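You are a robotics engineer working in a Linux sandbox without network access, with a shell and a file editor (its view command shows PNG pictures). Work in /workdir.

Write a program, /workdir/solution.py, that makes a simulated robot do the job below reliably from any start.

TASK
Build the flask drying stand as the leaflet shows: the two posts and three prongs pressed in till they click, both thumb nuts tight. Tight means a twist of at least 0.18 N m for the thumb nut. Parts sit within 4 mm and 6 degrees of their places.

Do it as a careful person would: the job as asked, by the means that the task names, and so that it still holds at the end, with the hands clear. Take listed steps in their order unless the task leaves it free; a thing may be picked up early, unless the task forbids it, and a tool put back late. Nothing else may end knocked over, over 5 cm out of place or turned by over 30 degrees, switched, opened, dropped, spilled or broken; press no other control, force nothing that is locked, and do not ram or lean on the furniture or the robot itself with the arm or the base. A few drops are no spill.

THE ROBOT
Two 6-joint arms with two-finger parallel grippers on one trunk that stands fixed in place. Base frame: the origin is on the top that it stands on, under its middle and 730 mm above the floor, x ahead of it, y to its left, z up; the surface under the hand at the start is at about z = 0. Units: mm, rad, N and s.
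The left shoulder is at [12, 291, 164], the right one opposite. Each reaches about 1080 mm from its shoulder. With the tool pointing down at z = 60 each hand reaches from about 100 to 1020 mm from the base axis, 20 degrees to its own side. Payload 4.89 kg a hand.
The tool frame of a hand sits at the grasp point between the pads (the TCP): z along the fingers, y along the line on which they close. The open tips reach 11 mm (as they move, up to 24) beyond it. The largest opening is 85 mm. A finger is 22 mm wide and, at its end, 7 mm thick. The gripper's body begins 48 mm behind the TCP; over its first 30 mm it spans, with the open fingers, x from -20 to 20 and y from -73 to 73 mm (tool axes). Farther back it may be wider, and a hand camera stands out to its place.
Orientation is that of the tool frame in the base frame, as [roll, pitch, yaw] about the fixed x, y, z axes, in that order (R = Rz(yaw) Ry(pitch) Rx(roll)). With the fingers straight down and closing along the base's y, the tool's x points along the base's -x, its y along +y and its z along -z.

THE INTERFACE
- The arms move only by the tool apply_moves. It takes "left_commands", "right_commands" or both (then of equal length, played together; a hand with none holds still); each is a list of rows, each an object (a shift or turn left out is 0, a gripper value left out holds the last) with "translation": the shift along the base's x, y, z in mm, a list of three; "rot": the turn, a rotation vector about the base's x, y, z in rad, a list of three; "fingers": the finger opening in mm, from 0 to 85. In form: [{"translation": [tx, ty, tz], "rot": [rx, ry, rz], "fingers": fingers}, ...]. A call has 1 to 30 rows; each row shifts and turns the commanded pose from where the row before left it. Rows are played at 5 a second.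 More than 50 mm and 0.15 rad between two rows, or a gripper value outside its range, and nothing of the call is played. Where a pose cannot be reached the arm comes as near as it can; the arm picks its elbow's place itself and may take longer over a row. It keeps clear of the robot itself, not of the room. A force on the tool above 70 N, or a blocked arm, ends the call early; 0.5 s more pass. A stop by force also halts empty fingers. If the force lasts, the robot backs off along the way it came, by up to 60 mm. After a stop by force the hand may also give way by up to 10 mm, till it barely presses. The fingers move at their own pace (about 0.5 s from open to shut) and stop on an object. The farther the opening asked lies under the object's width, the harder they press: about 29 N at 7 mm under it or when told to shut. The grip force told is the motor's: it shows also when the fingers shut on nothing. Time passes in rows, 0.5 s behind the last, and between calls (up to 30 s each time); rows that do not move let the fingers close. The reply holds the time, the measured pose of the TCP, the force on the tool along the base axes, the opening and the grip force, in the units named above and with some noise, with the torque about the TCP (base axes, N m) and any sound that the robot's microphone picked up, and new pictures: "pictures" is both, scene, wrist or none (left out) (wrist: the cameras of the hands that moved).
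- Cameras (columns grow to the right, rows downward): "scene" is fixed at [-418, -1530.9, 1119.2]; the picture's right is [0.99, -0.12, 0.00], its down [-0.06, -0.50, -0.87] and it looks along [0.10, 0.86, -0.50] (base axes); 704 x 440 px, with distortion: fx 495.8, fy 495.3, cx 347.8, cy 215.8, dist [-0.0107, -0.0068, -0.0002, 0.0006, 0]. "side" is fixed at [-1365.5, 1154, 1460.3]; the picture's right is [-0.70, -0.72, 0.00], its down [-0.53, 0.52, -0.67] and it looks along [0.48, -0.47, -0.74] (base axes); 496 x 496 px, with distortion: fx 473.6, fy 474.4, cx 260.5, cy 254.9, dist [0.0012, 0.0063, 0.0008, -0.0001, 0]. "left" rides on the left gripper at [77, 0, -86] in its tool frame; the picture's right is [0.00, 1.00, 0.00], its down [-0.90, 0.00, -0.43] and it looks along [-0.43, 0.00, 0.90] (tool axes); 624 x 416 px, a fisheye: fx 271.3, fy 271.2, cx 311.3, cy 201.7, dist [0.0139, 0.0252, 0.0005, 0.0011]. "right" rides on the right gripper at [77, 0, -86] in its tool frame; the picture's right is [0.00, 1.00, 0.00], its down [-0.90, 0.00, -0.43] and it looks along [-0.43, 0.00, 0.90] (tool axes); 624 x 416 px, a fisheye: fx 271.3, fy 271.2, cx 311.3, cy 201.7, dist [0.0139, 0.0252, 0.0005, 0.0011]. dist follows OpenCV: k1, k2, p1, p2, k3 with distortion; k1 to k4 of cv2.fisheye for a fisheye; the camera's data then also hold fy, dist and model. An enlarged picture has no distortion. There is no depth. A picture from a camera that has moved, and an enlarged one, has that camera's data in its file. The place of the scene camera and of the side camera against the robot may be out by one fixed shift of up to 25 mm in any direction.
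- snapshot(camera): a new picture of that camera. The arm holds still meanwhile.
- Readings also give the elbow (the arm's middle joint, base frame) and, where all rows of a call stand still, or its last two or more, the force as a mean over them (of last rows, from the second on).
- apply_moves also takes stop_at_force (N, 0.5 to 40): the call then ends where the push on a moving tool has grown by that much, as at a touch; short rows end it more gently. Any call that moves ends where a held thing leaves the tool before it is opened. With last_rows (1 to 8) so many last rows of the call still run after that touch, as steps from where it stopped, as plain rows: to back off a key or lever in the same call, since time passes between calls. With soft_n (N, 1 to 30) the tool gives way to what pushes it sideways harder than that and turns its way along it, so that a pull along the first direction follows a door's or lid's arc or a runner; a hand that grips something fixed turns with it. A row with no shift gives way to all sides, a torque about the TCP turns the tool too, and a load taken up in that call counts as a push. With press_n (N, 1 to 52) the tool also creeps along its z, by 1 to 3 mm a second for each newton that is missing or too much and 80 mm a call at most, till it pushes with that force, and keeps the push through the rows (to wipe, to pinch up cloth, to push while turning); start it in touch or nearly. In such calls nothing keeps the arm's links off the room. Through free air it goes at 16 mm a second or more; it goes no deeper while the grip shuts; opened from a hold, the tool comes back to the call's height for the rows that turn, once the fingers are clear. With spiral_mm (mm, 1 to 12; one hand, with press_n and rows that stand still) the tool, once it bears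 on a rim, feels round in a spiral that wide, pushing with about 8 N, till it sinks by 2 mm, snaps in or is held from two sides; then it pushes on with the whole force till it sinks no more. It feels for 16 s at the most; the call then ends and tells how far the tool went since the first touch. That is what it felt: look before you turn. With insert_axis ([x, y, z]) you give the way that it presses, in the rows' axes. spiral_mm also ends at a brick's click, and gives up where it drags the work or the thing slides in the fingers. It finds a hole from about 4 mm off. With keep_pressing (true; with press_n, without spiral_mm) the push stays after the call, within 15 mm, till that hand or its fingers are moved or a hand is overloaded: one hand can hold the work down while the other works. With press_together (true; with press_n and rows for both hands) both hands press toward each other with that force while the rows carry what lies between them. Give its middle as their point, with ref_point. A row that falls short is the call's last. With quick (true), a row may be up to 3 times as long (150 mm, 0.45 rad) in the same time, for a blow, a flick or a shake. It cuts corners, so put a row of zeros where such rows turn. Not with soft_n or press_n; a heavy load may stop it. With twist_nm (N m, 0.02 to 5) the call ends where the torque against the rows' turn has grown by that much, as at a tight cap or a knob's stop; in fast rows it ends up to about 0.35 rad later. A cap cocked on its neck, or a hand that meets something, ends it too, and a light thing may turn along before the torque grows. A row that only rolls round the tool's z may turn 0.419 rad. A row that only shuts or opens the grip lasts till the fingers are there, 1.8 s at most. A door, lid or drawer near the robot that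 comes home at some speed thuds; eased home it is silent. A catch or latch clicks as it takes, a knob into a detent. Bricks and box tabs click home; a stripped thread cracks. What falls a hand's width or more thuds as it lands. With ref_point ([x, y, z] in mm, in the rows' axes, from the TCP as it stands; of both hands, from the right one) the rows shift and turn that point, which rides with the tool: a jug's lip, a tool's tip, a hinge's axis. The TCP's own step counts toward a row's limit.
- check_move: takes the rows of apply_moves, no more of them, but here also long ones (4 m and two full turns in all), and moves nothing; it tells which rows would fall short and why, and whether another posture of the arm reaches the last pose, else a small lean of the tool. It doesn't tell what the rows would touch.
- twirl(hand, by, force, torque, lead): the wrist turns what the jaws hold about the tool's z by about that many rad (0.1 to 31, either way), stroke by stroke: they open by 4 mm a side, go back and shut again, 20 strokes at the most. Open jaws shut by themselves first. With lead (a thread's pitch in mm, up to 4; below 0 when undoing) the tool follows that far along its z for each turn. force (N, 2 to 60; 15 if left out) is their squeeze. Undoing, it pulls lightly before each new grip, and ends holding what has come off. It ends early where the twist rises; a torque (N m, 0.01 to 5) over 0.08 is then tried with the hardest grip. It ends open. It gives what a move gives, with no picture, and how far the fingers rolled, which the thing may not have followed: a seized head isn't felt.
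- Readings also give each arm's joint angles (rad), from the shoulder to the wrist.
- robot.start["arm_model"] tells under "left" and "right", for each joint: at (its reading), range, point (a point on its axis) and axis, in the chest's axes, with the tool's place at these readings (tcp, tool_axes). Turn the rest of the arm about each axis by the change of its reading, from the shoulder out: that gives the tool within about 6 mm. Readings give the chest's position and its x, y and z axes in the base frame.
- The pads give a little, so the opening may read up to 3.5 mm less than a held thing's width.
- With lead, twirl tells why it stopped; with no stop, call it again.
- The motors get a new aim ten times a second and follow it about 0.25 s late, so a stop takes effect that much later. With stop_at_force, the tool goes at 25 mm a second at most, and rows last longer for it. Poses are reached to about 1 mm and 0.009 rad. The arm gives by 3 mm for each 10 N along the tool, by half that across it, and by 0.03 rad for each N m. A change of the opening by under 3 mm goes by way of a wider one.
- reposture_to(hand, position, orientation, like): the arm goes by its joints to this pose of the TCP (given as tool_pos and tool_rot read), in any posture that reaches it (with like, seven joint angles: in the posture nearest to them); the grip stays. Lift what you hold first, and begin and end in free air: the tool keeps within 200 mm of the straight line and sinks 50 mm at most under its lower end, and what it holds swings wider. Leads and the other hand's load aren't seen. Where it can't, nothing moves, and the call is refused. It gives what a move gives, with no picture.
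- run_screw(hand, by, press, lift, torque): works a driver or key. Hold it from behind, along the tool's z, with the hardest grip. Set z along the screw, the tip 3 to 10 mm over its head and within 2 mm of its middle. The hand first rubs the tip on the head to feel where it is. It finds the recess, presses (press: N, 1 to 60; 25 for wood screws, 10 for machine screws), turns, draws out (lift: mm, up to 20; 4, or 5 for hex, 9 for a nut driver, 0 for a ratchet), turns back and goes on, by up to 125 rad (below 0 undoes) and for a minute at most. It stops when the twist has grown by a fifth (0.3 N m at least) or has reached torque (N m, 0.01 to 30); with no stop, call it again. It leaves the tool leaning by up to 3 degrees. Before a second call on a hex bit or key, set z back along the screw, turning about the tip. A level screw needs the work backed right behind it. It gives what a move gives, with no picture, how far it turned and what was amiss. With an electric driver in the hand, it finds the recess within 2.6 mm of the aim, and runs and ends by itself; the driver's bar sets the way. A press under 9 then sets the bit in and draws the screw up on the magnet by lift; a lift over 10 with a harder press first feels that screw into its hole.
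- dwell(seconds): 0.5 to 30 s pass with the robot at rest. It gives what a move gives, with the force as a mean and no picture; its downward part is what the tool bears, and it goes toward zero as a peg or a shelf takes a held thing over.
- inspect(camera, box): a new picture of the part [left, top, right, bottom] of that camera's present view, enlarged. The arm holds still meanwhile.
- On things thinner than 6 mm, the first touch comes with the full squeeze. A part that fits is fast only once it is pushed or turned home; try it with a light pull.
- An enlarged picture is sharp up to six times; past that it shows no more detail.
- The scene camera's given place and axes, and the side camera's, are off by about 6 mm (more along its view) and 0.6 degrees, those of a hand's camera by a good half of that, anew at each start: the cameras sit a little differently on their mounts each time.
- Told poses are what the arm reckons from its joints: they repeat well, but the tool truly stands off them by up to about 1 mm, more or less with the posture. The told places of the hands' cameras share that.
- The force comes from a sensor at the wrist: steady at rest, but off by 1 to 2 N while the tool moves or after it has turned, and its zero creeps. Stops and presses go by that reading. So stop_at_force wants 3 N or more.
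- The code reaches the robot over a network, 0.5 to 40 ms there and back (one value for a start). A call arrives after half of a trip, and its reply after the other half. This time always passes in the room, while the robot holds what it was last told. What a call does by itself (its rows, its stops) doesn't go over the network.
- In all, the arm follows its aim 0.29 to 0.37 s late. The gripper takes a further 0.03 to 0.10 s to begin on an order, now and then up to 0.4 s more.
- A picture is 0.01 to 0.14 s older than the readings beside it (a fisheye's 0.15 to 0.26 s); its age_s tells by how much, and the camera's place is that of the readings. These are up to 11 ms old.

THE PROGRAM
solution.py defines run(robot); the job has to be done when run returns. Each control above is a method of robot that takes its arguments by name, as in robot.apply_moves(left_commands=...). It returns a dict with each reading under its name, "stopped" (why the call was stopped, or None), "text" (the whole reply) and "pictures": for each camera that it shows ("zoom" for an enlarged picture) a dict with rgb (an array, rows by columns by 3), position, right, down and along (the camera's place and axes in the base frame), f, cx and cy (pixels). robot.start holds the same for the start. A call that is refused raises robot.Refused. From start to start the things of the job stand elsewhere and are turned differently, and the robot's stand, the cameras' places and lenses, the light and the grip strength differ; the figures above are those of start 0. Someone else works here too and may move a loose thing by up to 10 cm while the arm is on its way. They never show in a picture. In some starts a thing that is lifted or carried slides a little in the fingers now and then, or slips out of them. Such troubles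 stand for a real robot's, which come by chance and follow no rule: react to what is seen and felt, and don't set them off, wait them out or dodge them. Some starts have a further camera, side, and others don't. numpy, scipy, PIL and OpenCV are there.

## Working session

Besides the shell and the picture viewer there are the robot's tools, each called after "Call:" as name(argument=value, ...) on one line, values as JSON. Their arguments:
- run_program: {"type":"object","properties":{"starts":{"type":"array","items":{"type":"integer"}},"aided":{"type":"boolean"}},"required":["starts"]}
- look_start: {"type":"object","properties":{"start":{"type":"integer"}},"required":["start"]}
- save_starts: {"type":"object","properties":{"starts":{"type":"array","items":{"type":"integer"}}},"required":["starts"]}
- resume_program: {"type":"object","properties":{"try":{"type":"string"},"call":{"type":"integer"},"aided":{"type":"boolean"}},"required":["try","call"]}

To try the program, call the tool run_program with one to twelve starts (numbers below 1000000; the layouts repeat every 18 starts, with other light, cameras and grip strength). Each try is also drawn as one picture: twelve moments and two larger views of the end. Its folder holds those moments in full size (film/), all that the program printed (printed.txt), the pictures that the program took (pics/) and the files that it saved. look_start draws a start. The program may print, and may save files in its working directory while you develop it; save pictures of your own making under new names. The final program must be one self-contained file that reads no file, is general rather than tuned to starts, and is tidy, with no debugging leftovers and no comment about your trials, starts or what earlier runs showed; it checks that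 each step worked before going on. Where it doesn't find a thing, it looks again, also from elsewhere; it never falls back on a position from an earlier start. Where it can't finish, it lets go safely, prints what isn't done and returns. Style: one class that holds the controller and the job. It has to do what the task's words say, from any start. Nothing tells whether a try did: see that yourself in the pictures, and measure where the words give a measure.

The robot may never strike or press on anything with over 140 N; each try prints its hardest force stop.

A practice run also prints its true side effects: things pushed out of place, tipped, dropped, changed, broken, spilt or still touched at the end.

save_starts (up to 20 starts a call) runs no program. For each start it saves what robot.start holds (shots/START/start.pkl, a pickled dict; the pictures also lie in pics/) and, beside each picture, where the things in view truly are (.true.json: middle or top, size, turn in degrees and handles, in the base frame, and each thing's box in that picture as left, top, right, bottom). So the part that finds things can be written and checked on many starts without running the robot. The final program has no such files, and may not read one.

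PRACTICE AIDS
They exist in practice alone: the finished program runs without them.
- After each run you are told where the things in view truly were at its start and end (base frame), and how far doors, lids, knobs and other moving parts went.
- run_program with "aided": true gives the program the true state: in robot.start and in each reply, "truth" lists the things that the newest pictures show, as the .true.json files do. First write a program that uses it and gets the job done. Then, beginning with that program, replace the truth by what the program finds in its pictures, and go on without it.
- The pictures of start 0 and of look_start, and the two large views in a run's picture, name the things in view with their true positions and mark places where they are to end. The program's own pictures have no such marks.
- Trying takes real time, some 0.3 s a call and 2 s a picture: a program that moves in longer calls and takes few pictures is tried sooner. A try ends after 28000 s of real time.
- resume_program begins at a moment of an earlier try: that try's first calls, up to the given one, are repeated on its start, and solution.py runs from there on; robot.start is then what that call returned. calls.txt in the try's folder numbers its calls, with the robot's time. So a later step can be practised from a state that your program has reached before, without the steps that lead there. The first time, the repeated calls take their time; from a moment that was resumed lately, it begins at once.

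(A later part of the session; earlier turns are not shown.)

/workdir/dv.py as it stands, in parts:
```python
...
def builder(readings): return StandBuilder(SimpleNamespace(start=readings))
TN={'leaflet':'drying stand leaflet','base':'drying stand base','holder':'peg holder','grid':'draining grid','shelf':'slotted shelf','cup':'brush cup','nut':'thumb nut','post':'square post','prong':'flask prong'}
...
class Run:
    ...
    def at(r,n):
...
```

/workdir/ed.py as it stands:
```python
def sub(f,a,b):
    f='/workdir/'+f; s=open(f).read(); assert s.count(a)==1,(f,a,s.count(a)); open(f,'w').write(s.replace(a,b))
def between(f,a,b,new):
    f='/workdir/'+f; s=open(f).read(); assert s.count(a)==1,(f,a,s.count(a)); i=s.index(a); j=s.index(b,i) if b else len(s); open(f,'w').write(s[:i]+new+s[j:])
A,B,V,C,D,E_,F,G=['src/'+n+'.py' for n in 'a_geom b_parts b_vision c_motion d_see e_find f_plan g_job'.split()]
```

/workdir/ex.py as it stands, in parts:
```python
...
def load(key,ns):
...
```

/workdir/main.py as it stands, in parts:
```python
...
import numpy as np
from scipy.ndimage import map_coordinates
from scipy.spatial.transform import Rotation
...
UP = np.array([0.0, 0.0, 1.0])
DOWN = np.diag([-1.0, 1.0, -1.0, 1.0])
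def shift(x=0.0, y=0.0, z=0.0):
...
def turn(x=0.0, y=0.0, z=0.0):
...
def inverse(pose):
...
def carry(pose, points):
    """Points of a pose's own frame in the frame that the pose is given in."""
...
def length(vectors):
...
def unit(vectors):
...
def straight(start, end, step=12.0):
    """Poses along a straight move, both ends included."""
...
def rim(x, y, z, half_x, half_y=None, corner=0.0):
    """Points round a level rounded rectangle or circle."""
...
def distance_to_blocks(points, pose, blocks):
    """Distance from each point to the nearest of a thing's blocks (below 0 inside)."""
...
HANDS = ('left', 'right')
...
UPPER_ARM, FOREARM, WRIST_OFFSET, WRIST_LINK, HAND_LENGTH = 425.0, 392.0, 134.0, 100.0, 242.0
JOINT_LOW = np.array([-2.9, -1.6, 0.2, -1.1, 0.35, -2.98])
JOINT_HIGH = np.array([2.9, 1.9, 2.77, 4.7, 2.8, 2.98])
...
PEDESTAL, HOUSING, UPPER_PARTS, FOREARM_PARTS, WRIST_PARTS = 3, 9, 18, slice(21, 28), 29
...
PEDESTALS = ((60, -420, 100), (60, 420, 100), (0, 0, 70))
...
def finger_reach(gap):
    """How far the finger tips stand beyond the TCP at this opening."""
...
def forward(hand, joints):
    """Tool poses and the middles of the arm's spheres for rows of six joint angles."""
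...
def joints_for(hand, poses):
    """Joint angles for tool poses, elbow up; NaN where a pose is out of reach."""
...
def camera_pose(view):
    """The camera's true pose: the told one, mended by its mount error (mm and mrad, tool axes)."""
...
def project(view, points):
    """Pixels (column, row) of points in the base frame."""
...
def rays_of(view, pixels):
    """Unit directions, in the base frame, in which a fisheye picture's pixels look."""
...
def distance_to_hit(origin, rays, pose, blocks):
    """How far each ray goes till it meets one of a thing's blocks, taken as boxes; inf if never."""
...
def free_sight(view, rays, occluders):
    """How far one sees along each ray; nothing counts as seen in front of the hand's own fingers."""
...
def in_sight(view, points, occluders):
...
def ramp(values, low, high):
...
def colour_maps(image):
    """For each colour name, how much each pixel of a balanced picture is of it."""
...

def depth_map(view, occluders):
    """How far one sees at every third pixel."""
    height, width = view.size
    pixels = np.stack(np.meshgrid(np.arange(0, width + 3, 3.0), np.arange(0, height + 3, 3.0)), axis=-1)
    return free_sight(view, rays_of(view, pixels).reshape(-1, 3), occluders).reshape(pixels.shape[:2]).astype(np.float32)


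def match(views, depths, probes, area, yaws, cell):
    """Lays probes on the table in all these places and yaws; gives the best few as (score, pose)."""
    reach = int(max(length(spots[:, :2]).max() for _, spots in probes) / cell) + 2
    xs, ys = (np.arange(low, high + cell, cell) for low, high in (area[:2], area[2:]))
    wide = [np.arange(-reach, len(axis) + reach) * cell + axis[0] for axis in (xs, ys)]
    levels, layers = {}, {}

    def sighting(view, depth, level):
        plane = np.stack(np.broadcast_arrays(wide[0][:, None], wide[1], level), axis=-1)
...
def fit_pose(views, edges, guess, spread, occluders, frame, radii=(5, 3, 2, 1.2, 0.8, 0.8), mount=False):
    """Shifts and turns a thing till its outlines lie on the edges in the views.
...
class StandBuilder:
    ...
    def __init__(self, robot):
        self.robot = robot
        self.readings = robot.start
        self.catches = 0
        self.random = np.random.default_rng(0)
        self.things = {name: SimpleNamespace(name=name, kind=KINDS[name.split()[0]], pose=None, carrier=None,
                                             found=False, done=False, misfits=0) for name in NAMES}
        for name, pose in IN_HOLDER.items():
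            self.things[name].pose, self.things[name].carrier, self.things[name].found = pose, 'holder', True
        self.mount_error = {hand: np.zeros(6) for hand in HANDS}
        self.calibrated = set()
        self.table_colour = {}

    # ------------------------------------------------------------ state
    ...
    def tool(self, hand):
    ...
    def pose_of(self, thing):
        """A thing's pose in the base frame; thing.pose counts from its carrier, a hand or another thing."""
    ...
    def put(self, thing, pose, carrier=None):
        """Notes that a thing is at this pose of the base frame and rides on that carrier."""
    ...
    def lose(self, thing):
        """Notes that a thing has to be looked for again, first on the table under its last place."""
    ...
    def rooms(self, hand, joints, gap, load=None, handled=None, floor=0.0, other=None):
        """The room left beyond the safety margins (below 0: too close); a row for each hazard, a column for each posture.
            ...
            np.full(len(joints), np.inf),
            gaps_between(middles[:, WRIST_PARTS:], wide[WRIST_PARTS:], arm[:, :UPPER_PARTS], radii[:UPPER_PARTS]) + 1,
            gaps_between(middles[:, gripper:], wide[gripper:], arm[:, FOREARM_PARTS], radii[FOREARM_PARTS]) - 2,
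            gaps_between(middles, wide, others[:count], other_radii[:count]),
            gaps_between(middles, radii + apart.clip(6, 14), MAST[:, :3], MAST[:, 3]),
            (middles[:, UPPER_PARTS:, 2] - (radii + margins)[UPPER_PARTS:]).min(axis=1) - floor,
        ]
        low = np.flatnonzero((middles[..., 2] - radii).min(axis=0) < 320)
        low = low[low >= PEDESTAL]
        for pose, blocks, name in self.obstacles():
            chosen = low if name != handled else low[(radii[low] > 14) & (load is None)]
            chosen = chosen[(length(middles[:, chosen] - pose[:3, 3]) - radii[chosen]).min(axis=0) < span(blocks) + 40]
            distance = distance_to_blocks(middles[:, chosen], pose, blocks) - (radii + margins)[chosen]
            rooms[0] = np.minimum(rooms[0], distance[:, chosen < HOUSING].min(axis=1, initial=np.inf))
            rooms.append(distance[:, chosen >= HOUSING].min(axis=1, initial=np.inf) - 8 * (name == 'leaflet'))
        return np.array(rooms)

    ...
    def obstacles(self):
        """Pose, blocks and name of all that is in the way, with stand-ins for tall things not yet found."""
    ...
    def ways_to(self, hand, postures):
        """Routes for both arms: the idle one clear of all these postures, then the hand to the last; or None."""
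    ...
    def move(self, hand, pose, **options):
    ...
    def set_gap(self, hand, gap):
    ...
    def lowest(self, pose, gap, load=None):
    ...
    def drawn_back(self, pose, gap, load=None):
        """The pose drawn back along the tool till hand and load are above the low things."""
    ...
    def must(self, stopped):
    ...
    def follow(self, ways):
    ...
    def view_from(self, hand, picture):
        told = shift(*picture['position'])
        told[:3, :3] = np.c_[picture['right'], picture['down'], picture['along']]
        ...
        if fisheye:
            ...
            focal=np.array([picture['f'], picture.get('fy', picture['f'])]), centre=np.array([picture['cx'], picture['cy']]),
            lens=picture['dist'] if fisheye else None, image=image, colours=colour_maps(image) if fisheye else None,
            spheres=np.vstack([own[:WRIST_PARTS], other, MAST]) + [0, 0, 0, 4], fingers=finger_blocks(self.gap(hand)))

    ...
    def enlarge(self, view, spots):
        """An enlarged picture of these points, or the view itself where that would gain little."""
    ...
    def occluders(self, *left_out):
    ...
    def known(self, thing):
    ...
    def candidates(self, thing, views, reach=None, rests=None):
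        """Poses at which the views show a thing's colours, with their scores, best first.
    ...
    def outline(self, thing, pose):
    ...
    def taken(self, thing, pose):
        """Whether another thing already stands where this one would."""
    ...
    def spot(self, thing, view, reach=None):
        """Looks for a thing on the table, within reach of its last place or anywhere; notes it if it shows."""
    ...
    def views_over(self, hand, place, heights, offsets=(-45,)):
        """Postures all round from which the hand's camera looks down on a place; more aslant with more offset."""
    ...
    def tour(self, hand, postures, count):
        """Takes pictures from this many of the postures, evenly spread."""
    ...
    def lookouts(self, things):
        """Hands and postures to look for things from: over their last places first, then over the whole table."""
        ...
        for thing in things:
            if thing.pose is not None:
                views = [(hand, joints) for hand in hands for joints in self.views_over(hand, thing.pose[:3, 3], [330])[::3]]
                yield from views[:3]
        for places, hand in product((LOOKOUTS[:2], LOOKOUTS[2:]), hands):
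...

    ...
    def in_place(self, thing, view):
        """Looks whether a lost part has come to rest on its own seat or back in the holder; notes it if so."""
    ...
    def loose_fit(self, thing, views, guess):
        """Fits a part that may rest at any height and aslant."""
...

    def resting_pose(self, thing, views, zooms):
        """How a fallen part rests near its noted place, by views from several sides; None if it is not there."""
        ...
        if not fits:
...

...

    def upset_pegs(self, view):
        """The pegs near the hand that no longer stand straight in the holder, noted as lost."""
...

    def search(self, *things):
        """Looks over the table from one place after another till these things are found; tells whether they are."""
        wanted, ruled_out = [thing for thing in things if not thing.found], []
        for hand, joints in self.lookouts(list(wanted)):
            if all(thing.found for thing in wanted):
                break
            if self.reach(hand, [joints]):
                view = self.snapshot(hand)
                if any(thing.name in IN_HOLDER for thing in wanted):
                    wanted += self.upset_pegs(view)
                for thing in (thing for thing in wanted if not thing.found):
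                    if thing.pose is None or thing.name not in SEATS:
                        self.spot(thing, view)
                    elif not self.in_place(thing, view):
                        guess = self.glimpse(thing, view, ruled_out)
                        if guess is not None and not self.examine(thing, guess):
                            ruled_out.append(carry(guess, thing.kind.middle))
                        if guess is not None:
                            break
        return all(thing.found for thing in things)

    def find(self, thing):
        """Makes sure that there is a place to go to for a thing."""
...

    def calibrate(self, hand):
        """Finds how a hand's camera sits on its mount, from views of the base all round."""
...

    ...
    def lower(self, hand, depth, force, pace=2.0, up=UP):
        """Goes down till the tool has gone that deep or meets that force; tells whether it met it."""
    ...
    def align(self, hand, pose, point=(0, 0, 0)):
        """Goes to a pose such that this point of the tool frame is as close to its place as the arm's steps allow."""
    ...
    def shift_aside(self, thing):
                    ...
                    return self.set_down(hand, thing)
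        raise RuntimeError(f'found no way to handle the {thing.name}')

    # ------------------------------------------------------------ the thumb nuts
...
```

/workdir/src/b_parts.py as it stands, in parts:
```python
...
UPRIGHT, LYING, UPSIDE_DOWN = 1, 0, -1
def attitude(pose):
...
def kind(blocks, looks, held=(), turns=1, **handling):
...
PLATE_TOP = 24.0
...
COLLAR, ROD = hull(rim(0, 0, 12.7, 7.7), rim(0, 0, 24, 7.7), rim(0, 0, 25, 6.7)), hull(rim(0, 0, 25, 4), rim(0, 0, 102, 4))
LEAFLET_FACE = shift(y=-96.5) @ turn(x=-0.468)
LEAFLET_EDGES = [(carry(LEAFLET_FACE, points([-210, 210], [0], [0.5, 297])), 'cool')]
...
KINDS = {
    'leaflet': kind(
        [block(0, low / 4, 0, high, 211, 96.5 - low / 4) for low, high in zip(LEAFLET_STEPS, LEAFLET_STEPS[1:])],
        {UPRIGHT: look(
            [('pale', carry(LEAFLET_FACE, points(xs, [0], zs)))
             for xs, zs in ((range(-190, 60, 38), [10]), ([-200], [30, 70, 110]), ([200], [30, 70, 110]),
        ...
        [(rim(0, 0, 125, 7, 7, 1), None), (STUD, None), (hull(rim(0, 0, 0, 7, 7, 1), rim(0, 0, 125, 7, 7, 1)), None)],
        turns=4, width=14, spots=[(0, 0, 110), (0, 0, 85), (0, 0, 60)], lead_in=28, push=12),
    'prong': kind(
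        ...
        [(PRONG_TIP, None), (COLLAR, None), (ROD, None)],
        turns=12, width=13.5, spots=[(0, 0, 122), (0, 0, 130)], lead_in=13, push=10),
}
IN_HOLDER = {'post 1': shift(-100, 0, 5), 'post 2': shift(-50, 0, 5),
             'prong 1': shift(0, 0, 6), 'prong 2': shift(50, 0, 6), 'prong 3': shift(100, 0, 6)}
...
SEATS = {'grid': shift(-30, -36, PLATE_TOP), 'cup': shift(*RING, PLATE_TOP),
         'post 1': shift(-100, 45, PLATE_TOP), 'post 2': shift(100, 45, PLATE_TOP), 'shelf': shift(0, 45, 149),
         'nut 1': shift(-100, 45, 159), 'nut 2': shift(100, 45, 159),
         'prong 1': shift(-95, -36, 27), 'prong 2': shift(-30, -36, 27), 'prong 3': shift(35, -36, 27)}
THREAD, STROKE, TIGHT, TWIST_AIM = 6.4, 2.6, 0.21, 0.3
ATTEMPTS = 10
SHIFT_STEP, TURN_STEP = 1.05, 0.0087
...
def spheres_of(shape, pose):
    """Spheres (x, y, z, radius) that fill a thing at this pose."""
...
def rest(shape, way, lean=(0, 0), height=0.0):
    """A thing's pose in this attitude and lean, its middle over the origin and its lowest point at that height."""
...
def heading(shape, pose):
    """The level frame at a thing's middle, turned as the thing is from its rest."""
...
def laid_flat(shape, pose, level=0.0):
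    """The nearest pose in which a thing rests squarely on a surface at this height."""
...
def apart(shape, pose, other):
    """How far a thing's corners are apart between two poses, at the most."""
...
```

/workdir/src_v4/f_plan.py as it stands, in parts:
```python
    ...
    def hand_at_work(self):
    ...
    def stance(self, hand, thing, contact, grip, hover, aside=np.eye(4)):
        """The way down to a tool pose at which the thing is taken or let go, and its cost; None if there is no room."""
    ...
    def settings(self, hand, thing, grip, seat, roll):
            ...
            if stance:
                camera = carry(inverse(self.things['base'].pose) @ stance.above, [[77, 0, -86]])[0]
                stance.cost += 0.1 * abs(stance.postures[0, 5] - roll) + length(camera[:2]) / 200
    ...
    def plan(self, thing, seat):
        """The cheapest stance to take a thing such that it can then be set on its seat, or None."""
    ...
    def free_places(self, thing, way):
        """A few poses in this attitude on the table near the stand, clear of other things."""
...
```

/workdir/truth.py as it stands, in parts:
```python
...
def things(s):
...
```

```bash
cd /workdir && python3 - <<'E'
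from ed import *
sub(B,"shift(y=-96.5) @ turn(x=-0.468)","shift(y=-95.5) @ turn(x=-0.468)")
sub(B,"spots=[(0, 0, 110), (0, 0, 85), (0, 0, 60)]","spots=[(0, 0, 110), (0, 0, 85), (0, 0, 60), (0, 0, 20)]")
sub(B,"spots=[(0, 0, 122), (0, 0, 130)]","spots=[(0, 0, 122), (0, 0, 130), (0, 0, 18)]")
sub(B,"ATTEMPTS = 10","ATTEMPTS = 14")
sub(A,"JOINT_LOW =","CAMERA = np.array([[77.0, 0.0, -86.0]])\nJOINT_LOW =")
sub(F,"@ stance.above, [[77, 0, -86]])[0]","@ stance.above, CAMERA)[0]")
sub(C,"- 8 * (name == 'leaflet'))","- doubt * (name == 'leaflet'))")
sub(C,"        low = low[low >= PEDESTAL]\n","        low, doubt = low[low >= PEDESTAL], 1.0 if self.things['leaflet'].done else 9.0\n")
between(V,"def depth_map(view, occluders):","def match(",'''def coarse_rays(view):
    """The rays of every third pixel as a list, and the shape of that picture."""
    height, width = view.size
    pixels = np.stack(np.meshgrid(np.arange(0, width + 3, 3.0), np.arange(0, height + 3, 3.0)), axis=-1)
    return rays_of(view, pixels).reshape(-1, 3), pixels.shape[:2]


def depth_map(view, occluders):
    """How far one sees at every third pixel; not at all towards what the view is blind to."""
    rays, shape = coarse_rays(view)
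    depth = free_sight(view, rays, occluders).reshape(shape).astype(np.float32)
    if view.blind:
        hidden = np.isfinite(free_sight(view, rays, view.blind)).reshape(shape)
        depth[binary_dilation(hidden)] = 0
    return depth


def against_plate(view, base):
    """The view's colours with the grey base plate taken as ground: only what outshines it counts as pale or steel."""
    rays, shape = coarse_rays(view)
    plate = np.isfinite(distance_to_hit(camera_pose(view)[:3, 3], rays, base, KINDS['base'].blocks[:1])).reshape(shape)
    plate = binary_dilation(plate).repeat(3, axis=0).repeat(3, axis=1)[1:view.size[0] + 1, 1:view.size[1] + 1]
    colours, light = dict(view.colours), np.log(view.image[..., 2])
    grey = light[plate & (colours['pale'] > 0.5)]
    if len(grey) > 300:
        middle, upper = np.percentile(grey, [45, 68])
        shine = np.where(plate, ramp(light - upper, 0.02, 0.06 + upper - middle), 1).astype(np.float32)
        colours['steel'], colours['pale'] = shine * colours['steel'], shine * colours['pale']
    colours['wood'] = 1 - colours['steel']
    return colours


''')
sub(A,"from scipy.ndimage import map_coordinates","from scipy.ndimage import binary_dilation")
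sub(D,"lens=picture['dist'] if fisheye else None, image=image, colours=colour_maps(image) if fisheye else None,","lens=picture['dist'] if fisheye else None, image=image, colours=colour_maps(image) if fisheye else None, blind=(),")
between(E_,"    def resting_pose(self","    def upset_pegs(",'''    def unexplained(self, thing, view):
        """The view as it serves to find a fallen part: blind to known things, but for flat ones that it may lie on."""
        base, pale = self.things['base'], thing.kind in (KINDS['post'], KINDS['shelf'])
        flat = [base] + [self.things[name] for name in ('grid', 'holder', 'shelf')[:3 - pale]]
        blind = self.occluders(thing, *flat) + [(base.pose, base.kind.blocks[1:])]
        return SimpleNamespace(**dict(vars(view), blind=blind, colours=against_plate(view, base.pose) if pale else view.colours))

    def resting_pose(self, thing, views, zooms):
        """How a fallen part rests near its noted place, by views from several sides; None if it is not there."""
        shape, fits, views = thing.kind, [], [self.unexplained(thing, view) for view in views]
        for way, look in shape.looks.items():
            rests, guesses = [rest(shape, way, lean, height) for lean in look.leans for height in (0, 12, 24, 38, 52)], []
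            for score, guess in self.candidates(thing, views, 45, rests):
                if score > 0.55 and len(guesses) < 4 and not self.taken(thing, guess) and all(
                        apart(shape, guess, other) > 8 for other in guesses):
                    guesses.append(guess)
            count = 1 if way != LYING else 12 if shape is KINDS['nut'] else 2
            for guess, yaw in product(guesses, np.arange(count) * 2 * np.pi / count):
                middle = heading(shape, guess)
                fits.append(self.loose_fit(thing, zooms, middle @ turn(z=yaw) @ inverse(middle) @ guess))
        fits = [fit for fit in fits if fit.seen > 0.25 and fit.strain < 15]
        fits = [self.loose_fit(thing, zooms, fit.pose) for fit in sorted(fits, key=lambda fit: -fit.quality)[:3]] + fits
        fits = [fit for fit in fits if fit.quality > 0.5 and fit.strain < 15
                and not self.taken(thing, fit.pose) and carry(fit.pose, shape.corners)[:, 2].min() > -6]
        if not fits:
            return None
        best = max(fits, key=lambda fit: fit.evidence).pose
        for level in (0, PLATE_TOP):
            if apart(shape, laid_flat(shape, best, level), best) < 4.5:
                return self.fit(thing, zooms, laid_flat(shape, best, level)).pose
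        return best

    def clear_views(self, hand, thing, place):
        """Postures from which nothing known hides a place; slanting ones too if steep ones are few."""
        clear = []
        for height, offset in ((260, 50), (235, 140)):
            for joints in self.views_over(hand, place, [height], [offset])[:7] if len(clear) < 3 else ():
                eye = carry(forward(hand, joints)[0][0], CAMERA)[0]
                if all(distance_to_hit(eye, unit(place - eye)[None], *occluder)[0] > length(place - eye) - 5
                       for occluder in self.occluders(thing)):
                    clear.append(joints)
        return clear

    def examine(self, thing, guess):
        """Looks at a place from several sides to learn how a fallen part rests there; tells whether it is there."""
        last, middle, views, zooms = thing.pose, carry(guess, thing.kind.middle), [], []
        box = rim(*middle[:2], 15, length(thing.kind.corners - thing.kind.middle).max() + 25)
        box = np.vstack([box, carry(guess, thing.kind.corners) + 20 * UP])
        for hand in sorted(HANDS, key=lambda hand: hand != self.hand_at_work()):
            for view in self.tour(hand, self.clear_views(hand, thing, middle), 4) if len(views) < 3 else ():
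                views.append(view)
                zooms.append(self.enlarge(view, box))
        if len(views) < 2:
            return False
        self.measure_leaflet(views)
        thing.pose = guess
        pose, thing.pose = self.resting_pose(thing, views, zooms), last
        if pose is not None:
            self.put(thing, pose)
        return pose is not None

    def glimpse(self, thing, view, reach, ruled_out):
        """The likeliest pose at which one view shows a fallen part, away from places that are ruled out; or None."""
        shape, fits = thing.kind, []
        rests = [rest(shape, way, lean, height) for way, look in shape.looks.items()
                 for lean in look.leans[:2] for height in (0, PLATE_TOP)]
        for score, guess in self.candidates(thing, [self.unexplained(thing, view)], reach, rests):
            middle = carry(guess, shape.middle)
            if score > 0.6 and len(fits) < 12 and not self.taken(thing, guess) and all(
                    length(middle - place) > 25 for place in ruled_out):
                fit = self.loose_fit(thing, [view], guess)
                fits.append((score + fit.quality * (fit.seen > 0.3), guess))
        merit, guess = max(fits, key=lambda one: one[0], default=(0, None))
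        return guess if merit > 1.25 else None

''')
between(E_,"    def search(self","    def find(self",'''    def search(self, *things):
        """Looks over the table from one place after another till these things are found; tells whether they are."""
        wanted, ruled_out = [thing for thing in things if not thing.found], []
        for index, (hand, joints) in enumerate(self.lookouts(list(wanted))):
            if all(thing.found for thing in wanted):
                break
            for view in self.tour(hand, [joints], 1):
                if any(thing.name in IN_HOLDER for thing in wanted):
                    wanted += self.upset_pegs(view)
                for thing in (thing for thing in wanted if not thing.found):
                    if thing.pose is None or thing.name not in SEATS:
                        self.spot(thing, view)
                    elif not self.in_place(thing, view):
                        guess = self.glimpse(thing, view, 330 if index < 3 else None, ruled_out)
                        if guess is not None and not self.examine(thing, guess):
                            ruled_out.append(carry(guess, thing.kind.middle))
                        if guess is not None:
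                            break
        return all(thing.found for thing in things)

''')
sub(E_,"self.views_over(hand, thing.pose[:3, 3], [330])[::3]]\n","self.views_over(hand, place, [330], [40])[::3]]\n")
sub(E_,"            if thing.pose is not None:\n                views =","            if thing.pose is not None:\n                place = carry(thing.pose, thing.kind.middle)\n                views =")
between(E_,"    def calibrate(self",None,'''    def measure_leaflet(self, views):
        """Measures the leaflet by its edges, so that the hands may come close to it."""
        leaflet = self.things['leaflet']
        if leaflet.found:
            fit = fit_pose(views, LEAFLET_EDGES, leaflet.pose, [10, 10, 0.3, 0.003, 0.003, 0.04], self.occluders(leaflet),
                           leaflet.pose, radii=(12, 8, 5, 3, 2, 1.5))
            if fit.seen > 0.2 and fit.quality > 0.65:
                leaflet.pose, leaflet.done = fit.pose, True

    def calibrate(self, hand):
        """Finds how a hand's camera sits on its mount, from views of the base all round."""
        base, views, zooms, places = self.things['base'], [], [], []
        self.find(base)
        for view in self.tour(hand, self.views_over(hand, base.pose[:3, 3], [235, 370], [-45, 45, -75]), 6):
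            score, pose = self.candidates(base, [view], 130)[0]
            if score > 0.75:
                base.pose = pose
                views.append(view)
                zooms.append(self.enlarge(view, self.outline(base, pose)))
                places.extend(pose[:2, 3])
        if len(views) >= 3:
            system = np.vstack([np.c_[np.eye(2), -view.tool[:2, :2]] for view in views])
            base.pose[:2, 3], offset = np.linalg.lstsq(system, places, rcond=None)[0].reshape(2, 2)
            for view in zooms:
                view.error = view.error + np.r_[offset, 0, 0, 0, 0]
            fit = self.fit(base, zooms, base.pose, [8, 8, 0.2, 0.002, 0.002, 0.05], mount=True,
                           radii=(8, 8, 5, 3, 2, 1.2, 0.8, 0.8))
            if fit.quality > 0.8 and fit.strain < 4:
                self.put(base, fit.pose)
                self.mount_error[hand] = fit.mount
                self.calibrated.add(hand)
                for view in views:
                    view.error = fit.mount
                return self.measure_leaflet(views)
        self.lose(base)
        raise RuntimeError(f'the views of the base from the {hand} hand do not agree')
''')
open('src/f_plan.py','a').write('''
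    def crowding(self, thing, places):
        """How far other things stand into the room that fingers and hand need to take a thing at each of these places."""
        floor, total = carry(thing.pose, thing.kind.corners)[:, 2].min(), 0.0
        for radius in (thing.kind.width / 2 + 30, 105):
            middles = places * [1, 1, 0] + (floor + radius) * UP
            gaps = [distance_to_blocks(middles, pose, blocks) for pose, blocks, name in self.obstacles() if name != thing.name]
            gaps += [length(places[..., :2] - (x, y)) - size for x, y, size in PEDESTALS]
            total = total + (np.maximum(0, radius - np.array(gaps)) ** 2).sum(axis=0)
        return np.sqrt(total)

    def pushes(self, thing):
        """Level pushes on a thing's sides that would give it more room, the best first."""
        shape, found = thing.kind, []
        frame, corners, spots = heading(shape, thing.pose), carry(thing.pose, shape.corners), carry(thing.pose, shape.spots)
        middle, spheres = frame[:3, 3], spheres_of(shape, thing.pose)
        inertia = 0.4 * (length((corners - middle)[:, :2]) ** 2).max()

        def room(travel):
            return min((distance_to_blocks(spheres[:, :3] + travel, pose, blocks) - spheres[:, 3]).min()
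                       for pose, blocks, name in self.obstacles() if name != thing.name)

        crowded, least = self.crowding(thing, spots).min(), min(room(0), 0) - 2
        for side in np.arange(8) * np.pi / 4:
            outward, across = (frame @ turn(z=side))[:3, :2].T
            face = corners[corners @ outward > (corners @ outward).max() - 3]
            height = max(corners[:, 2].min() + 2.5, face[:, 2].min() - 1)
            for offset, slant in product(np.linspace((face @ across).min() - 4, (face @ across).max() + 4, 5), (-0.45, 0, 0.45)):
                point = outward * (face @ outward).max() + across * offset + height * UP
                way, lever = -turn(z=slant)[:3, :3] @ outward, np.cross(UP, point - middle)
                drift = np.linalg.solve(np.eye(3) + np.outer(lever, lever) / inertia, way)
                flow = drift + np.cross(UP, spots - middle) * (lever @ drift) / inertia
                for stroke in (20, 40, 65, 100):
                    if room(stroke * drift) < least:
                        break
                    gain = crowded - self.crowding(thing, spots + stroke * flow).min() - 0.1 * stroke
                    found.append(SimpleNamespace(point=point, outward=outward, way=way, stroke=stroke, drift=stroke * drift,
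                                                 gain=gain + self.random.uniform(0, 5) - 6 * abs(slant)))
        return sorted(found, key=lambda push: -push.gain)

    def push_starts(self, hand, push):
        """Tool poses with the shut finger tips just before the point of a push, the steepest first."""
        poses = []
        for tilt, spin, distance in product((0, 0.3, -0.3, 0.6, -0.6), np.arange(4) * np.pi / 2, (11, 14, 18, 24)):
            pose = turn(z=np.arctan2(push.outward[1], push.outward[0]) + spin) @ turn(y=tilt) @ DOWN @ shift(z=-finger_reach(0))
            poses.append(shift(*push.point + distance * push.outward - self.lowest(pose, 0) * UP) @ pose)
        poses = np.array(poses)
        joints = joints_for(hand, poses)
        free = np.isfinite(joints).all(axis=1)
        if free.any():
            free[free] = self.rooms(hand, joints[free], 0).min(axis=0) >= 0
        return [group[clear][0] for group, clear in zip(poses.reshape(-1, 4, 4, 4), free.reshape(-1, 4)) if clear.any()]

    def plan_push(self, thing):
        """The best push that a hand has room for, with that hand, its start and its way there; or None."""
        starts = {}
        for push, hand in product(self.pushes(thing), sorted(HANDS, key=lambda hand: hand != self.hand_at_work())):
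            key = (hand, *push.point, *push.outward)
            if key not in starts:
                starts[key] = self.push_starts(hand, push)
            for start in starts[key]:
                end = shift(*push.stroke * push.way) @ start
                along = joints_for(hand, np.vstack([straight(self.drawn_back(end, 0), end, 25), straight(end, start)]))
                if self.rooms(hand, along, 0, np.empty((0, 4)), thing.name).min() >= 0:
                    down = joints_for(hand, straight(start, self.drawn_back(start, 0), 20))
                    push.ways = self.rooms(hand, down, 0).min() >= 0 and self.ways_to(hand, np.vstack([along, down]))
                    if push.ways:
                        push.hand, push.start = hand, start
                        return push
        return None
''')
sub(G,"        raise RuntimeError(f'found no way to handle the {thing.name}')\n",'''        push = thing.carrier is None and self.plan_push(thing)
        if not push:
            raise RuntimeError(f'found no way to handle the {thing.name}')
        return self.nudge(thing, push)

    def nudge(self, thing, push):
        """Pushes a thing out of a tight corner with the shut finger tips."""
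        hand, back = push.hand, -push.start[:3, 2]
        self.follow(push.ways)
        self.set_gap(hand, 0)
        self.align(hand, shift(*40 * back) @ push.start)
        if not self.lower(hand, (self.tool(hand) - push.start)[:3, 3] @ back, 5, 3, back):
            self.lower(hand, push.stroke, 7, 4, -push.way)
            self.must(self.move(hand, shift(*-2 * push.way) @ self.tool(hand)))
            thing.pose = shift(*push.drift) @ thing.pose
        self.lose(thing)
        self.must(self.move(hand, self.drawn_back(self.tool(hand), 0)))
''')
E
cat > nw2.py <<'E'
from dv import *
def world(key,st):
    s=builder(st['readings'])
    for k,t in s.things.items(): (t.pose,t.carrier),(t.found,t.done)=st['things'][k],st['flags'][k]
    R=Run(key); tr=[t for n in sorted(R.states) for t in (R.states[n].get('truth') or []) if 'leaflet' in t['name']][0]
    s.things['leaflet'].pose=shift(*tr['centre'][:2])@turn(z=np.radians(tr['yaw'])); s.things['leaflet'].done=True
    return s
if __name__=='__main__':
  for i,(key,name,n,st) in enumerate(pickle.load(open('nw.pkl','rb'))):
    if i%2!=int(sys.argv[1]) or (key[-2:],name) in(('66','post 1'),('77','post 1')): continue
    s=world(key,st); th=s.things[name]; t0=time.time(); c=carry(th.pose,th.kind.middle); out='direct'
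    p=s.plan(th,s.things['base'].pose@SEATS[name])
    if not p:
        out='aside'
        p=next((p for p in (s.plan(th,pl) for way in (UPRIGHT,LYING) if way in th.kind.looks for pl in s.free_places(th,way)) if p),None)
    if not p:
        t1=time.time(); p=s.plan_push(th); ps=s.pushes(th); cr=s.crowding(th,carry(th.pose,th.kind.spots)).min()
        out='NONE' if not p else 'push %s at %s way %s stroke %d tilt %.0f gain %.0f'%(p.hand[0],(p.point-c*[1,1,0]).round(),p.way[:2],p.stroke,np.degrees(np.arccos(min(1,-p.start[2,2]))),p.gain)
        out+=' (best %.0f crowd %.0f, %.0fs)'%(ps[0].gain if ps else -99,cr,time.time()-t1)
    print(key[-2:],name,c.round(),'axis',th.pose[:2,2].round(1),out,'%.0fs'%(time.time()-t0),flush=True)
E
python3 nw2.py 0 > /tmp/a.txt 2>&1 & sleep 2; python3 nw2.py 1 > /tmp/b.txt 2>&1; wait; sort /tmp/a.txt /tmp/b.txt
```

```text
66 prong 2 [ 65. 108.   7.] axis [-1. -0.] push r at [-6. -8.  2.] way [-0.05  1.  ] stroke 65 tilt 17 gain 40 (best 43 crowd 45, 1s) 4s
66 prong 3 [241. -86.  20.] axis [-0.2  0.9] aside 2s
67 prong 1 [ 492. -142.    7.] axis [0.5 0.9] aside 1s
68 cup [ 530. -127.   24.] axis [ 0.9 -0.4] push r at [43.  6. 10.] way [-0.65 -0.76] stroke 65 tilt 34 gain 32 (best 59 crowd 61, 2s) 4s
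68 prong 1 [399.  35.   7.] axis [-0.1  1. ] push l at [ -1. -64.   3.] way [0.92 0.39] stroke 40 tilt 17 gain 27 (best 34 crowd 48, 1s) 4s
68 prong 2 [ 434. -149.   23.] axis [0.2 0.9] aside 1s
68 shelf [452. 139.   5.] axis [-0. -0.] push l at [  3. 119.   3.] way [ 0.11 -0.99] stroke 40 tilt 17 gain 8 (best 21 crowd 38, 1s) 6s
70 post 2 [ 411. -380.   25.] axis [ 0.1 -1. ] aside 1s
71 prong 1 [530.  23.   7.] axis [-0.  1.] push r at [-11.  64.   2.] way [-0.43 -0.9 ] stroke 40 tilt 17 gain 13 (best 51 crowd 62, 2s) 5s
72 prong 3 [236. 131.   7.] axis [ 0.3 -1. ] aside 1s
73 nut 2 [524. -46.   9.] axis [ 0. -0.] push l at [  1. -19.   2.] way [-0.94  0.35] stroke 65 tilt 34 gain 7 (best 35 crowd 54, 1s) 4s
73 prong 1 [452.  21.   8.] axis [-0.  1.] aside 1s
73 prong 3 [455. -51.   7.] axis [-0.3  1. ] push r at [ 16. -63.   2.] way [0.81 0.59] stroke 20 tilt 17 gain -1 (best 4 crowd 19, 1s) 4s
74 cup [ 177. -267.   24.] axis [-1.  0.] push r at [-34.  29.   3.] way [0.92 0.4 ] stroke 20 tilt 17 gain 5 (best 27 crowd 26, 7s) 11s
74 prong 1 [ 331. -166.   22.] axis [0.1 0.9] aside 3s
74 prong 3 [ 349. -205.    8.] axis [0.2 1. ] aside 1s
74 shelf [375.  88.   5.] axis [ 0. -0.] direct 0s
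75 nut 1 [537. 104.   9.] axis [-0.  0.] aside 5s
76 nut 1 [ 420. -377.   14.] axis [-0.9  0.4] push r at [-1. 17.  4.] way [-0.1  -0.99] stroke 100 tilt 17 gain 77 (best 83 crowd 88, 1s) 2s
77 cup [391.   3.  30.] axis [-0.2  1. ] NONE (best 22 crowd 62, 0s) 2s
77 prong 2 [ 404. -125.    8.] axis [-0.3  0.9] aside 1s
```

```bash
cd /workdir && python3 - <<'E'
from ed import *
sub(C,"        low, doubt = low[low >= PEDESTAL], 1.0 if self.things['leaflet'].done else 9.0\n","        low = low[low >= PEDESTAL]\n")
sub(C,"- doubt * (name == 'leaflet'))","- self.leaflet_doubt * (name == 'leaflet'))")
sub(C,"        self.calibrated = set()\n","        self.calibrated = set()\n        self.leaflet_doubt = 9.0\n")
sub(E_,"leaflet.pose, leaflet.done = fit.pose, True","leaflet.pose, self.leaflet_doubt = fit.pose, 1.0")
sub('nw2.py',"s.things['leaflet'].done=True","s.leaflet_doubt=1.0")
E
cat > gl.py <<'E'
# gl.py part : replay the first glimpses after each loss
from dv import *
def cases(runs):
    for d in sorted(sum((glob.glob('runs/%s_start*'%r) for r in runs),[])):
        n=0; cnt=0; snap=0
        for l in open(d+'/log.txt'):
            m=re.match(r' *#(\d+) snapshot',l)
            if m: snap=int(m.group(1))
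            if '> lose' in l: cnt=0
            m=re.match(r' *> glimpse (.*)',l)
            if m:
                cnt+=1
                if cnt<=2: yield d[5:],m.group(1).strip(),snap
def target(R,s,th,n):
    others=[carry(s.pose_of(o),o.kind.middle) for o in s.things.values() if o.kind is th.kind and o is not th and s.known(o)]
    for m in sorted(k for k in R.states if k>=n and R.states[k]['control']=='snapshot')[:5]:
        c=[t for t in R.states[m]['truth'] if t['name']==TN[th.name.split()[0]] and all(length(o-t['centre'])>12 for o in others)]
        if c: return c[0]
if __name__=='__main__':
  R=None
  for i,(key,name,n) in enumerate(cases(sys.argv[2].split(','))):
    if int(key[-2:])%2!=int(sys.argv[1]) or (len(sys.argv)>3 and name.split()[0] not in sys.argv[3].split(',')): continue
    if R is None or not R.dir.endswith(key): R=Run(key)
    s,v=R.at(n); th=s.things[name]; th.found=False; t=target(R,s,th,n); t0=time.time()
    g=s.glimpse(th,v,330,[]); c=None if g is None else carry(g,th.kind.middle)
    if t is None: print(key[-2:],name,n,'??',c); continue
    vis=in_sight(v,np.array([t['centre']]),s.occluders(th))[0]
    ok=c is not None and length((c-t['centre'])[:2])<35
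    print('ok ' if ok else 'BAD' if vis else 'hid',key[-2:],name,n,'true',t['centre'],t['tilt'],'got',c if c is None else (c.round(),attitude(g)),'%.0fs'%(time.time()-t0),flush=True)
E
(python3 gl.py 0 022 > /tmp/a.txt 2>&1 & sleep 2; python3 gl.py 1 022 > /tmp/b.txt 2>&1; wait); cat /tmp/a.txt /tmp/b.txt | cut -c1-3 | sort | uniq -c; cat /tmp/a.txt /tmp/b.txt | grep -v "^ok"
```

```text
      1 73 
     18 BAD
      5 hid
     79 ok 
BAD 66 post 1 196 true [263.0, 99.0, 31.0] 90 got (array([259., 138.,  42.]), 0) 1s
hid 66 prong 2 1409 true [285.0, -243.0, 70.0] 0 got None 1s
BAD 68 prong 2 401 true [433.0, -149.0, 24.0] 106 got None 1s
BAD 70 post 2 216 true [411.0, -380.0, 26.0] 90 got (array([ 422., -286.,   73.]), 1) 2s
BAD 70 post 2 232 true [411.0, -380.0, 26.0] 90 got (array([ 409., -285.,   97.]), 1) 2s
BAD 70 prong 1 311 true [427.0, -356.0, 70.0] 0 got (array([373., -55.,  87.]), 1) 1s
hid 72 nut 1 252 true [394.0, -116.0, 9.0] 180 got None 1s
BAD 67 post 1 157 true [410.0, -63.0, 29.0] 72 got (array([478., -41.,  72.]), 1) 2s
hid 67 nut 1 488 true [361.0, 13.0, 38.0] 90 got (array([640., 414.,  33.]), 1) 1s
hid 69 prong 3 768 true [457.0, -287.0, 70.0] 12 got (array([350.,  45.,  63.]), 1) 1s
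BAD 71 post 1 248 true [470.0, -126.0, 26.0] 90 got (array([ 655., -325.,   72.]), 1) 2s
73 prong 3 566 ?? [452.64 -47.99  19.13]
BAD 75 cup 112 true [429.0, 5.0, 24.0] 90 got None 1s
BAD 75 post 2 213 true [482.0, -92.0, 18.0] 102 got (array([ 618., -377.,   72.]), 1) 2s
BAD 75 post 2 348 true [481.0, -92.0, 18.0] 102 got (array([ 457., -121.,   72.]), 1) 2s
BAD 75 post 2 445 true [481.0, -92.0, 18.0] 102 got (array([ 499., -150.,   72.]), 1) 2s
BAD 75 post 2 463 true [481.0, -92.0, 18.0] 102 got (array([ 457., -158.,   72.]), 1) 2s
BAD 75 post 2 518 true [481.0, -92.0, 18.0] 102 got (array([461., -46.,  72.]), 1) 2s
BAD 75 post 2 621 true [406.0, -27.0, 7.0] 90 got (array([372., -92.,  72.]), 1) 1s
BAD 77 cup 115 true [391.0, 2.0, 30.0] 100 got None 1s
BAD 77 post 1 261 true [342.0, 33.0, 31.0] 90 got (array([363.,  61.,  31.]), 0) 2s
hid 77 post 2 645 true [342.0, 33.0, 31.0] 90 got (array([ 325., -197.,   97.]), 1) 1s
BAD 77 prong 3 778 true [286.0, -21.0, 37.0] 84 got None 1s
BAD 77 prong 3 794 true [286.0, -21.0, 37.0] 84 got (array([180.,  99.,  63.]), 1) 1s
```

```bash
cd /workdir && cat > cr.py <<'E'
# cr.py run:n:x:y:z ... : enlarged crops about points
from dv import *
ims=[]
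for a in sys.argv[1:]:
    k,n,*c=a.split(':'); R=Run(k if '_' in k else '022_start'+k); s,v=R.at(int(n)); u=project(v,np.array(c,float))
    im=cv2.getRectSubPix(cv2.imread(R.files[int(n)]),(150,120),tuple(map(float,u))); im=cv2.resize(im,(400,320),interpolation=cv2.INTER_CUBIC); cv2.putText(im,k+':'+n,(5,20),0,0.6,(0,0,255),2); ims.append(im)
ims+=[0*ims[0]]*(-len(ims)%4)
cv2.imwrite('v/a.png',np.vstack([np.hstack(ims[i:i+4]) for i in range(0,len(ims),4)]))
E
python3 cr.py 67:157:410:-63:29 75:213:482:-92:18 75:621:406:-27:7 71:248:470:-126:26 70:216:411:-380:26 77:778:286:-21:37 75:112:429:5:24 68:401:433:-149:24
```

```text
(no output)
```

View /workdir/v/a.png

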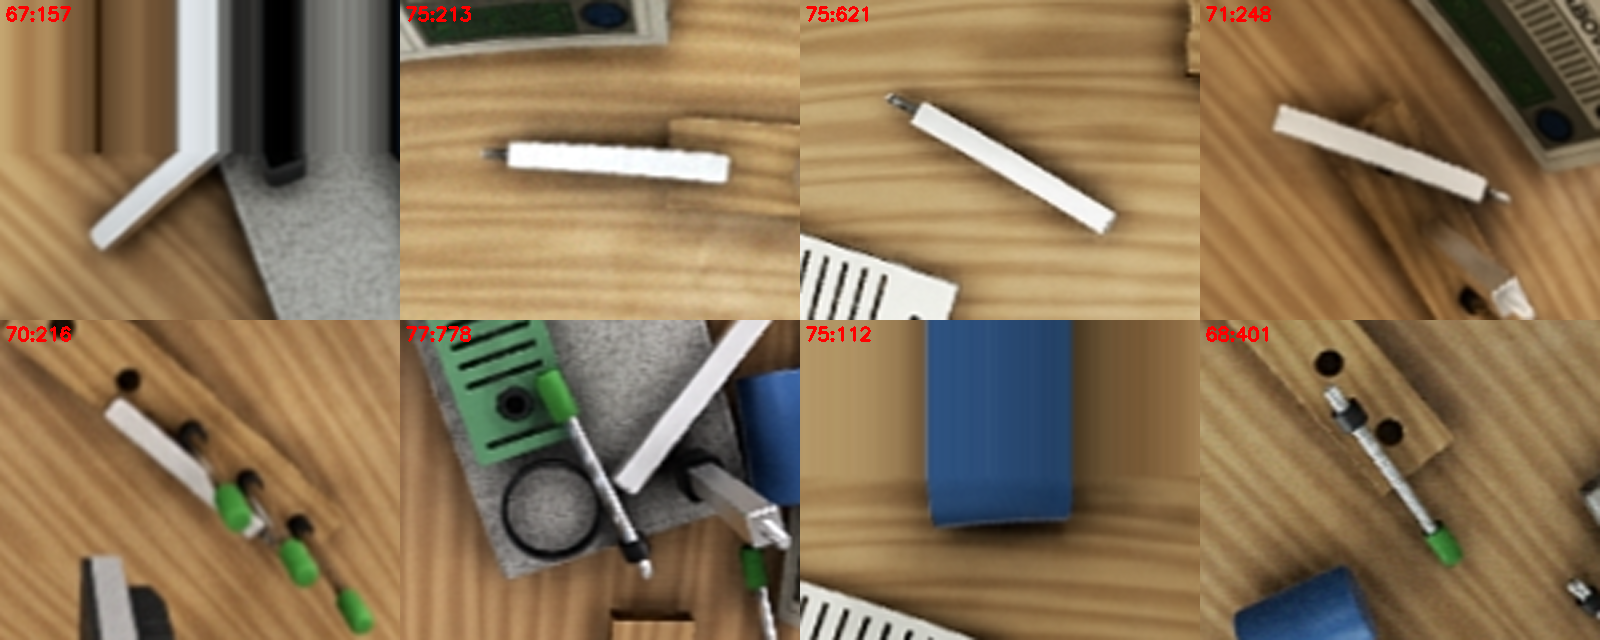

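```bash
cd /workdir && python3 - <<'E'
from ed import *
between(E_,"    def glimpse(self","    def upset_pegs(",'''    def glimpse(self, thing, view, reach, ruled_out):
        """The likeliest pose at which one view shows a fallen part, away from places that are ruled out; or None."""
        shape, plain, best, least = thing.kind, self.unexplained(thing, view), None, 1.05
        for way, look in shape.looks.items():
            rests = [rest(shape, way, lean, height) for lean in look.leans for height in (0, PLATE_TOP)]
            guesses = [(score, guess) for score, guess in self.candidates(thing, [plain], reach, rests)
                       if score > 0.58 and all(length(carry(guess, shape.middle) - place) > 25 for place in ruled_out)]
            for score, guess in [one for one in guesses if not self.taken(thing, one[1])][:6]:
                fit = self.loose_fit(thing, [view], guess)
                merit = score + fit.quality * (fit.seen > 0.3) - 0.45 * (way == UPRIGHT and thing.name in IN_HOLDER)
                if merit > least:
                    best, least = guess, merit
        return best

''')
E
(python3 gl.py 0 022,020 > /tmp/a.txt 2>&1 & sleep 2; python3 gl.py 1 022,020 > /tmp/b.txt 2>&1; wait); cat /tmp/a.txt /tmp/b.txt | cut -c1-3 | sort | uniq -c; cat /tmp/a.txt /tmp/b.txt | grep -v "^ok"
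```

```text
      1 73 
     16 BAD
      5 hid
     99 ok 
BAD 56 nut 2 378 true [85.0, 31.0, 9.0] 0 got (array([ 228., -133.,    9.]), -1) 1s
BAD 58 post 1 130 true [411.0, -191.0, 81.0] 19 got (array([ 424., -228.,   97.]), 1) 2s
BAD 64 prong 3 544 true [313.0, 94.0, 91.0] 0 got None 2s
BAD 64 prong 3 547 true [313.0, 94.0, 91.0] 0 got None 2s
BAD 66 post 1 196 true [263.0, 99.0, 31.0] 90 got (array([259., 138.,  42.]), 0) 2s
hid 66 prong 2 1409 true [285.0, -243.0, 70.0] 0 got (array([235.,  69.,  42.]), 0) 2s
BAD 68 prong 2 401 true [433.0, -149.0, 24.0] 106 got (array([342.,  36.,  42.]), 0) 2s
BAD 70 prong 1 311 true [427.0, -356.0, 70.0] 0 got (array([357., -39.,  42.]), 0) 2s
hid 72 nut 1 252 true [394.0, -116.0, 9.0] 180 got (array([639., 408.,  33.]), 1) 1s
BAD 67 post 2 221 true [393.0, -58.0, 97.0] 0 got None 2s
hid 67 nut 1 488 true [361.0, 13.0, 38.0] 90 got (array([640., 414.,  33.]), 1) 1s
hid 69 prong 3 768 true [457.0, -287.0, 70.0] 12 got (array([305.,  43.,  42.]), 0) 2s
BAD 71 post 2 331 true [286.0, 50.0, 97.0] 0 got (array([-14., 222.,  42.]), 0) 2s
73 prong 3 566 ?? [452.64 -47.99  19.13]
BAD 75 cup 112 true [429.0, 5.0, 24.0] 90 got None 2s
BAD 75 post 2 213 true [482.0, -92.0, 18.0] 102 got (array([ 478., -151.,   31.]), 0) 2s
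BAD 75 prong 2 886 true [466.0, -255.0, 70.0] 9 got (array([ 421., -311.,   19.]), 0) 2s
BAD 77 cup 115 true [391.0, 2.0, 30.0] 100 got None 2s
BAD 77 post 1 177 true [316.0, -139.0, 78.0] 8 got (array([ 622., -443.,   18.]), 0) 2s
BAD 77 post 1 245 true [342.0, 33.0, 31.0] 90 got (array([362.,  62.,  46.]), 0) 2s
BAD 77 post 1 261 true [342.0, 33.0, 31.0] 90 got (array([363.,  61.,  31.]), 0) 2s
hid 77 post 2 645 true [342.0, 33.0, 31.0] 90 got (array([ 628., -463.,   18.]), 0) 2s
```

```bash
cd /workdir && python3 - <<'E'
from ed import *
sub(E_,"- 0.45 * (way == UPRIGHT and thing.name in IN_HOLDER)","- 0.2 * (way == UPRIGHT and shape is KINDS['post'])")
sub(E_,"None, 1.05\n","None, 1.15\n")
E
cat > gl2.py <<'E'
from dv import *
R=Run('022_start'+sys.argv[1]); s,v=R.at(int(sys.argv[3])); th=s.things[sys.argv[2]]; th.found=False
print('last',carry(th.pose,th.kind.middle))
lf=s.loose_fit
def loud(t,v,g):
    f=lf(t,v,g); print('  guess',carry(g,t.kind.middle).round(),g[:3,2].round(1),'->',carry(f.pose,t.kind.middle).round(1),'q%.2f s%.2f'%(f.quality,f.seen)); return f
s.loose_fit=loud
c=s.candidates
def cand(*a):
    r=c(*a); print([(round(x[0],2),*carry(x[1],th.kind.middle).round().tolist()) for x in r[:7]]); return r
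s.candidates=cand
s.glimpse(th,v,330,[])
E
python3 gl2.py 68 "prong 2" 401; python3 gl2.py 75 "post 2" 213
```

```text
last [ 417.18 -181.82   64.29]
[(0.84, 281.0, -56.0, 87.0), (0.72, 271.0, -48.0, 63.0), (0.72, 299.0, -61.0, 87.0), (0.7, 424.0, -155.0, 87.0), (0.66, 377.0, 49.0, 63.0), (0.65, 389.0, 25.0, 63.0), (0.6, 290.0, 99.0, 64.0)]
  guess [281. -56.  87.] [0.1 0.3 1. ] -> [281.3 -57.2  85.8] q0.24 s1.00
  guess [271. -48.  63.] [0.1 0.3 1. ] -> [271.3 -47.   63.1] q0.32 s0.82
  guess [299. -61.  87.] [-0.2  0.2  1. ] -> [298.7 -57.4  88.3] q0.15 s1.00
  guess [ 424. -155.   87.] [0.  0.3 1. ] -> [ 422.9 -154.7   87.6] q0.45 s1.00
  guess [377.  49.  63.] [-0.2  0.2  1. ] -> [378.4  48.3  62.4] q0.09 s1.00
  guess [389.  25.  63.] [ 0.1 -0.2  1. ] -> [391.4  26.   63.7] q0.32 s0.95
[(0.94, 342.0, 36.0, 42.0), (0.93, 344.0, 59.0, 42.0), (0.93, 342.0, 42.0, 32.0), (0.92, 342.0, 9.0, 42.0), (0.91, 435.0, -146.0, 19.0), (0.89, 342.0, 31.0, 43.0), (0.86, 339.0, 20.0, 32.0)]
  guess [342.  36.  42.] [-1.   0.   0.2] -> [340.1  32.5  42.6] q0.29 s0.91
  guess [344.  59.  42.] [-0.9  0.3  0.2] -> [344.8  60.4  42.2] q0.28 s1.00
  guess [342.   9.  42.] [-0.8  0.6  0.2] -> [340.7   8.2  41.3] q0.28 s0.74
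  guess [336.   1.  43.] [-1.   0.1 -0.2] -> [338.5   1.7  43. ] q0.23 s0.85
  guess [465.  60.  18.] [-0.2  1.   0.2] -> [467.6  57.3  17.1] q0.26 s0.80
last [ 477.48 -205.32   73.  ]
[(0.96, 609.0, -360.0, 96.0), (0.96, 609.0, -360.0, 96.0), (0.95, 618.0, -377.0, 72.0), (0.95, 618.0, -377.0, 72.0), (0.95, 611.0, -325.0, 96.0), (0.95, 611.0, -325.0, 96.0), (0.95, 609.0, -343.0, 97.0)]
  guess [ 609. -360.   96.] [0.  0.3 1. ] -> [ 610.4 -361.2   97. ] q0.29 s0.39
  guess [ 609. -360.   96.] [0.  0.3 1. ] -> [ 610.4 -361.2   97. ] q0.29 s0.39
  guess [ 618. -377.   72.] [0.  0.3 1. ] -> [ 619.1 -377.2   72.7] q0.61 s0.38
  guess [ 618. -377.   72.] [0.  0.3 1. ] -> [ 619.2 -377.2   72.7] q0.61 s0.38
  guess [ 611. -325.   96.] [-0.  -0.3  1. ] -> [ 610.7 -325.9   96.3] q0.32 s0.62
  guess [ 611. -325.   96.] [-0.  -0.3  1. ] -> [ 610.7 -326.    96.2] q0.32 s0.62
[(0.94, 480.0, -124.0, 42.0), (0.94, 481.0, -115.0, 22.0), (0.94, 480.0, -108.0, 7.0), (0.93, 477.0, -151.0, 42.0), (0.91, 474.0, -202.0, 46.0), (0.87, 477.0, -128.0, 7.0), (0.86, 478.0, -151.0, 31.0)]
  guess [ 480. -124.   42.] [ 0.1  1.  -0.2] -> [ 480.3 -124.3   42.2] q0.17 s1.00
  guess [ 481. -115.   22.] [0.1 1.  0.2] -> [ 479.2 -115.    22.1] q0.20 s0.90
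  guess [ 480. -108.    7.] [0.1 1.  0. ] -> [ 478.2 -108.9    6.9] q0.24 s0.79
  guess [ 477. -151.   42.] [ 0.1  1.  -0.2] -> [ 477.6 -151.3   42.1] q0.14 s0.91
  guess [ 478. -151.   31.] [0.1 1.  0. ] -> [ 479.8 -152.3   30.6] q0.38 s0.91
  guess [ 481. -105.   18.] [ 0.1  1.  -0.2] -> [ 480.1 -102.4   18.9] q0.26 s1.00
```

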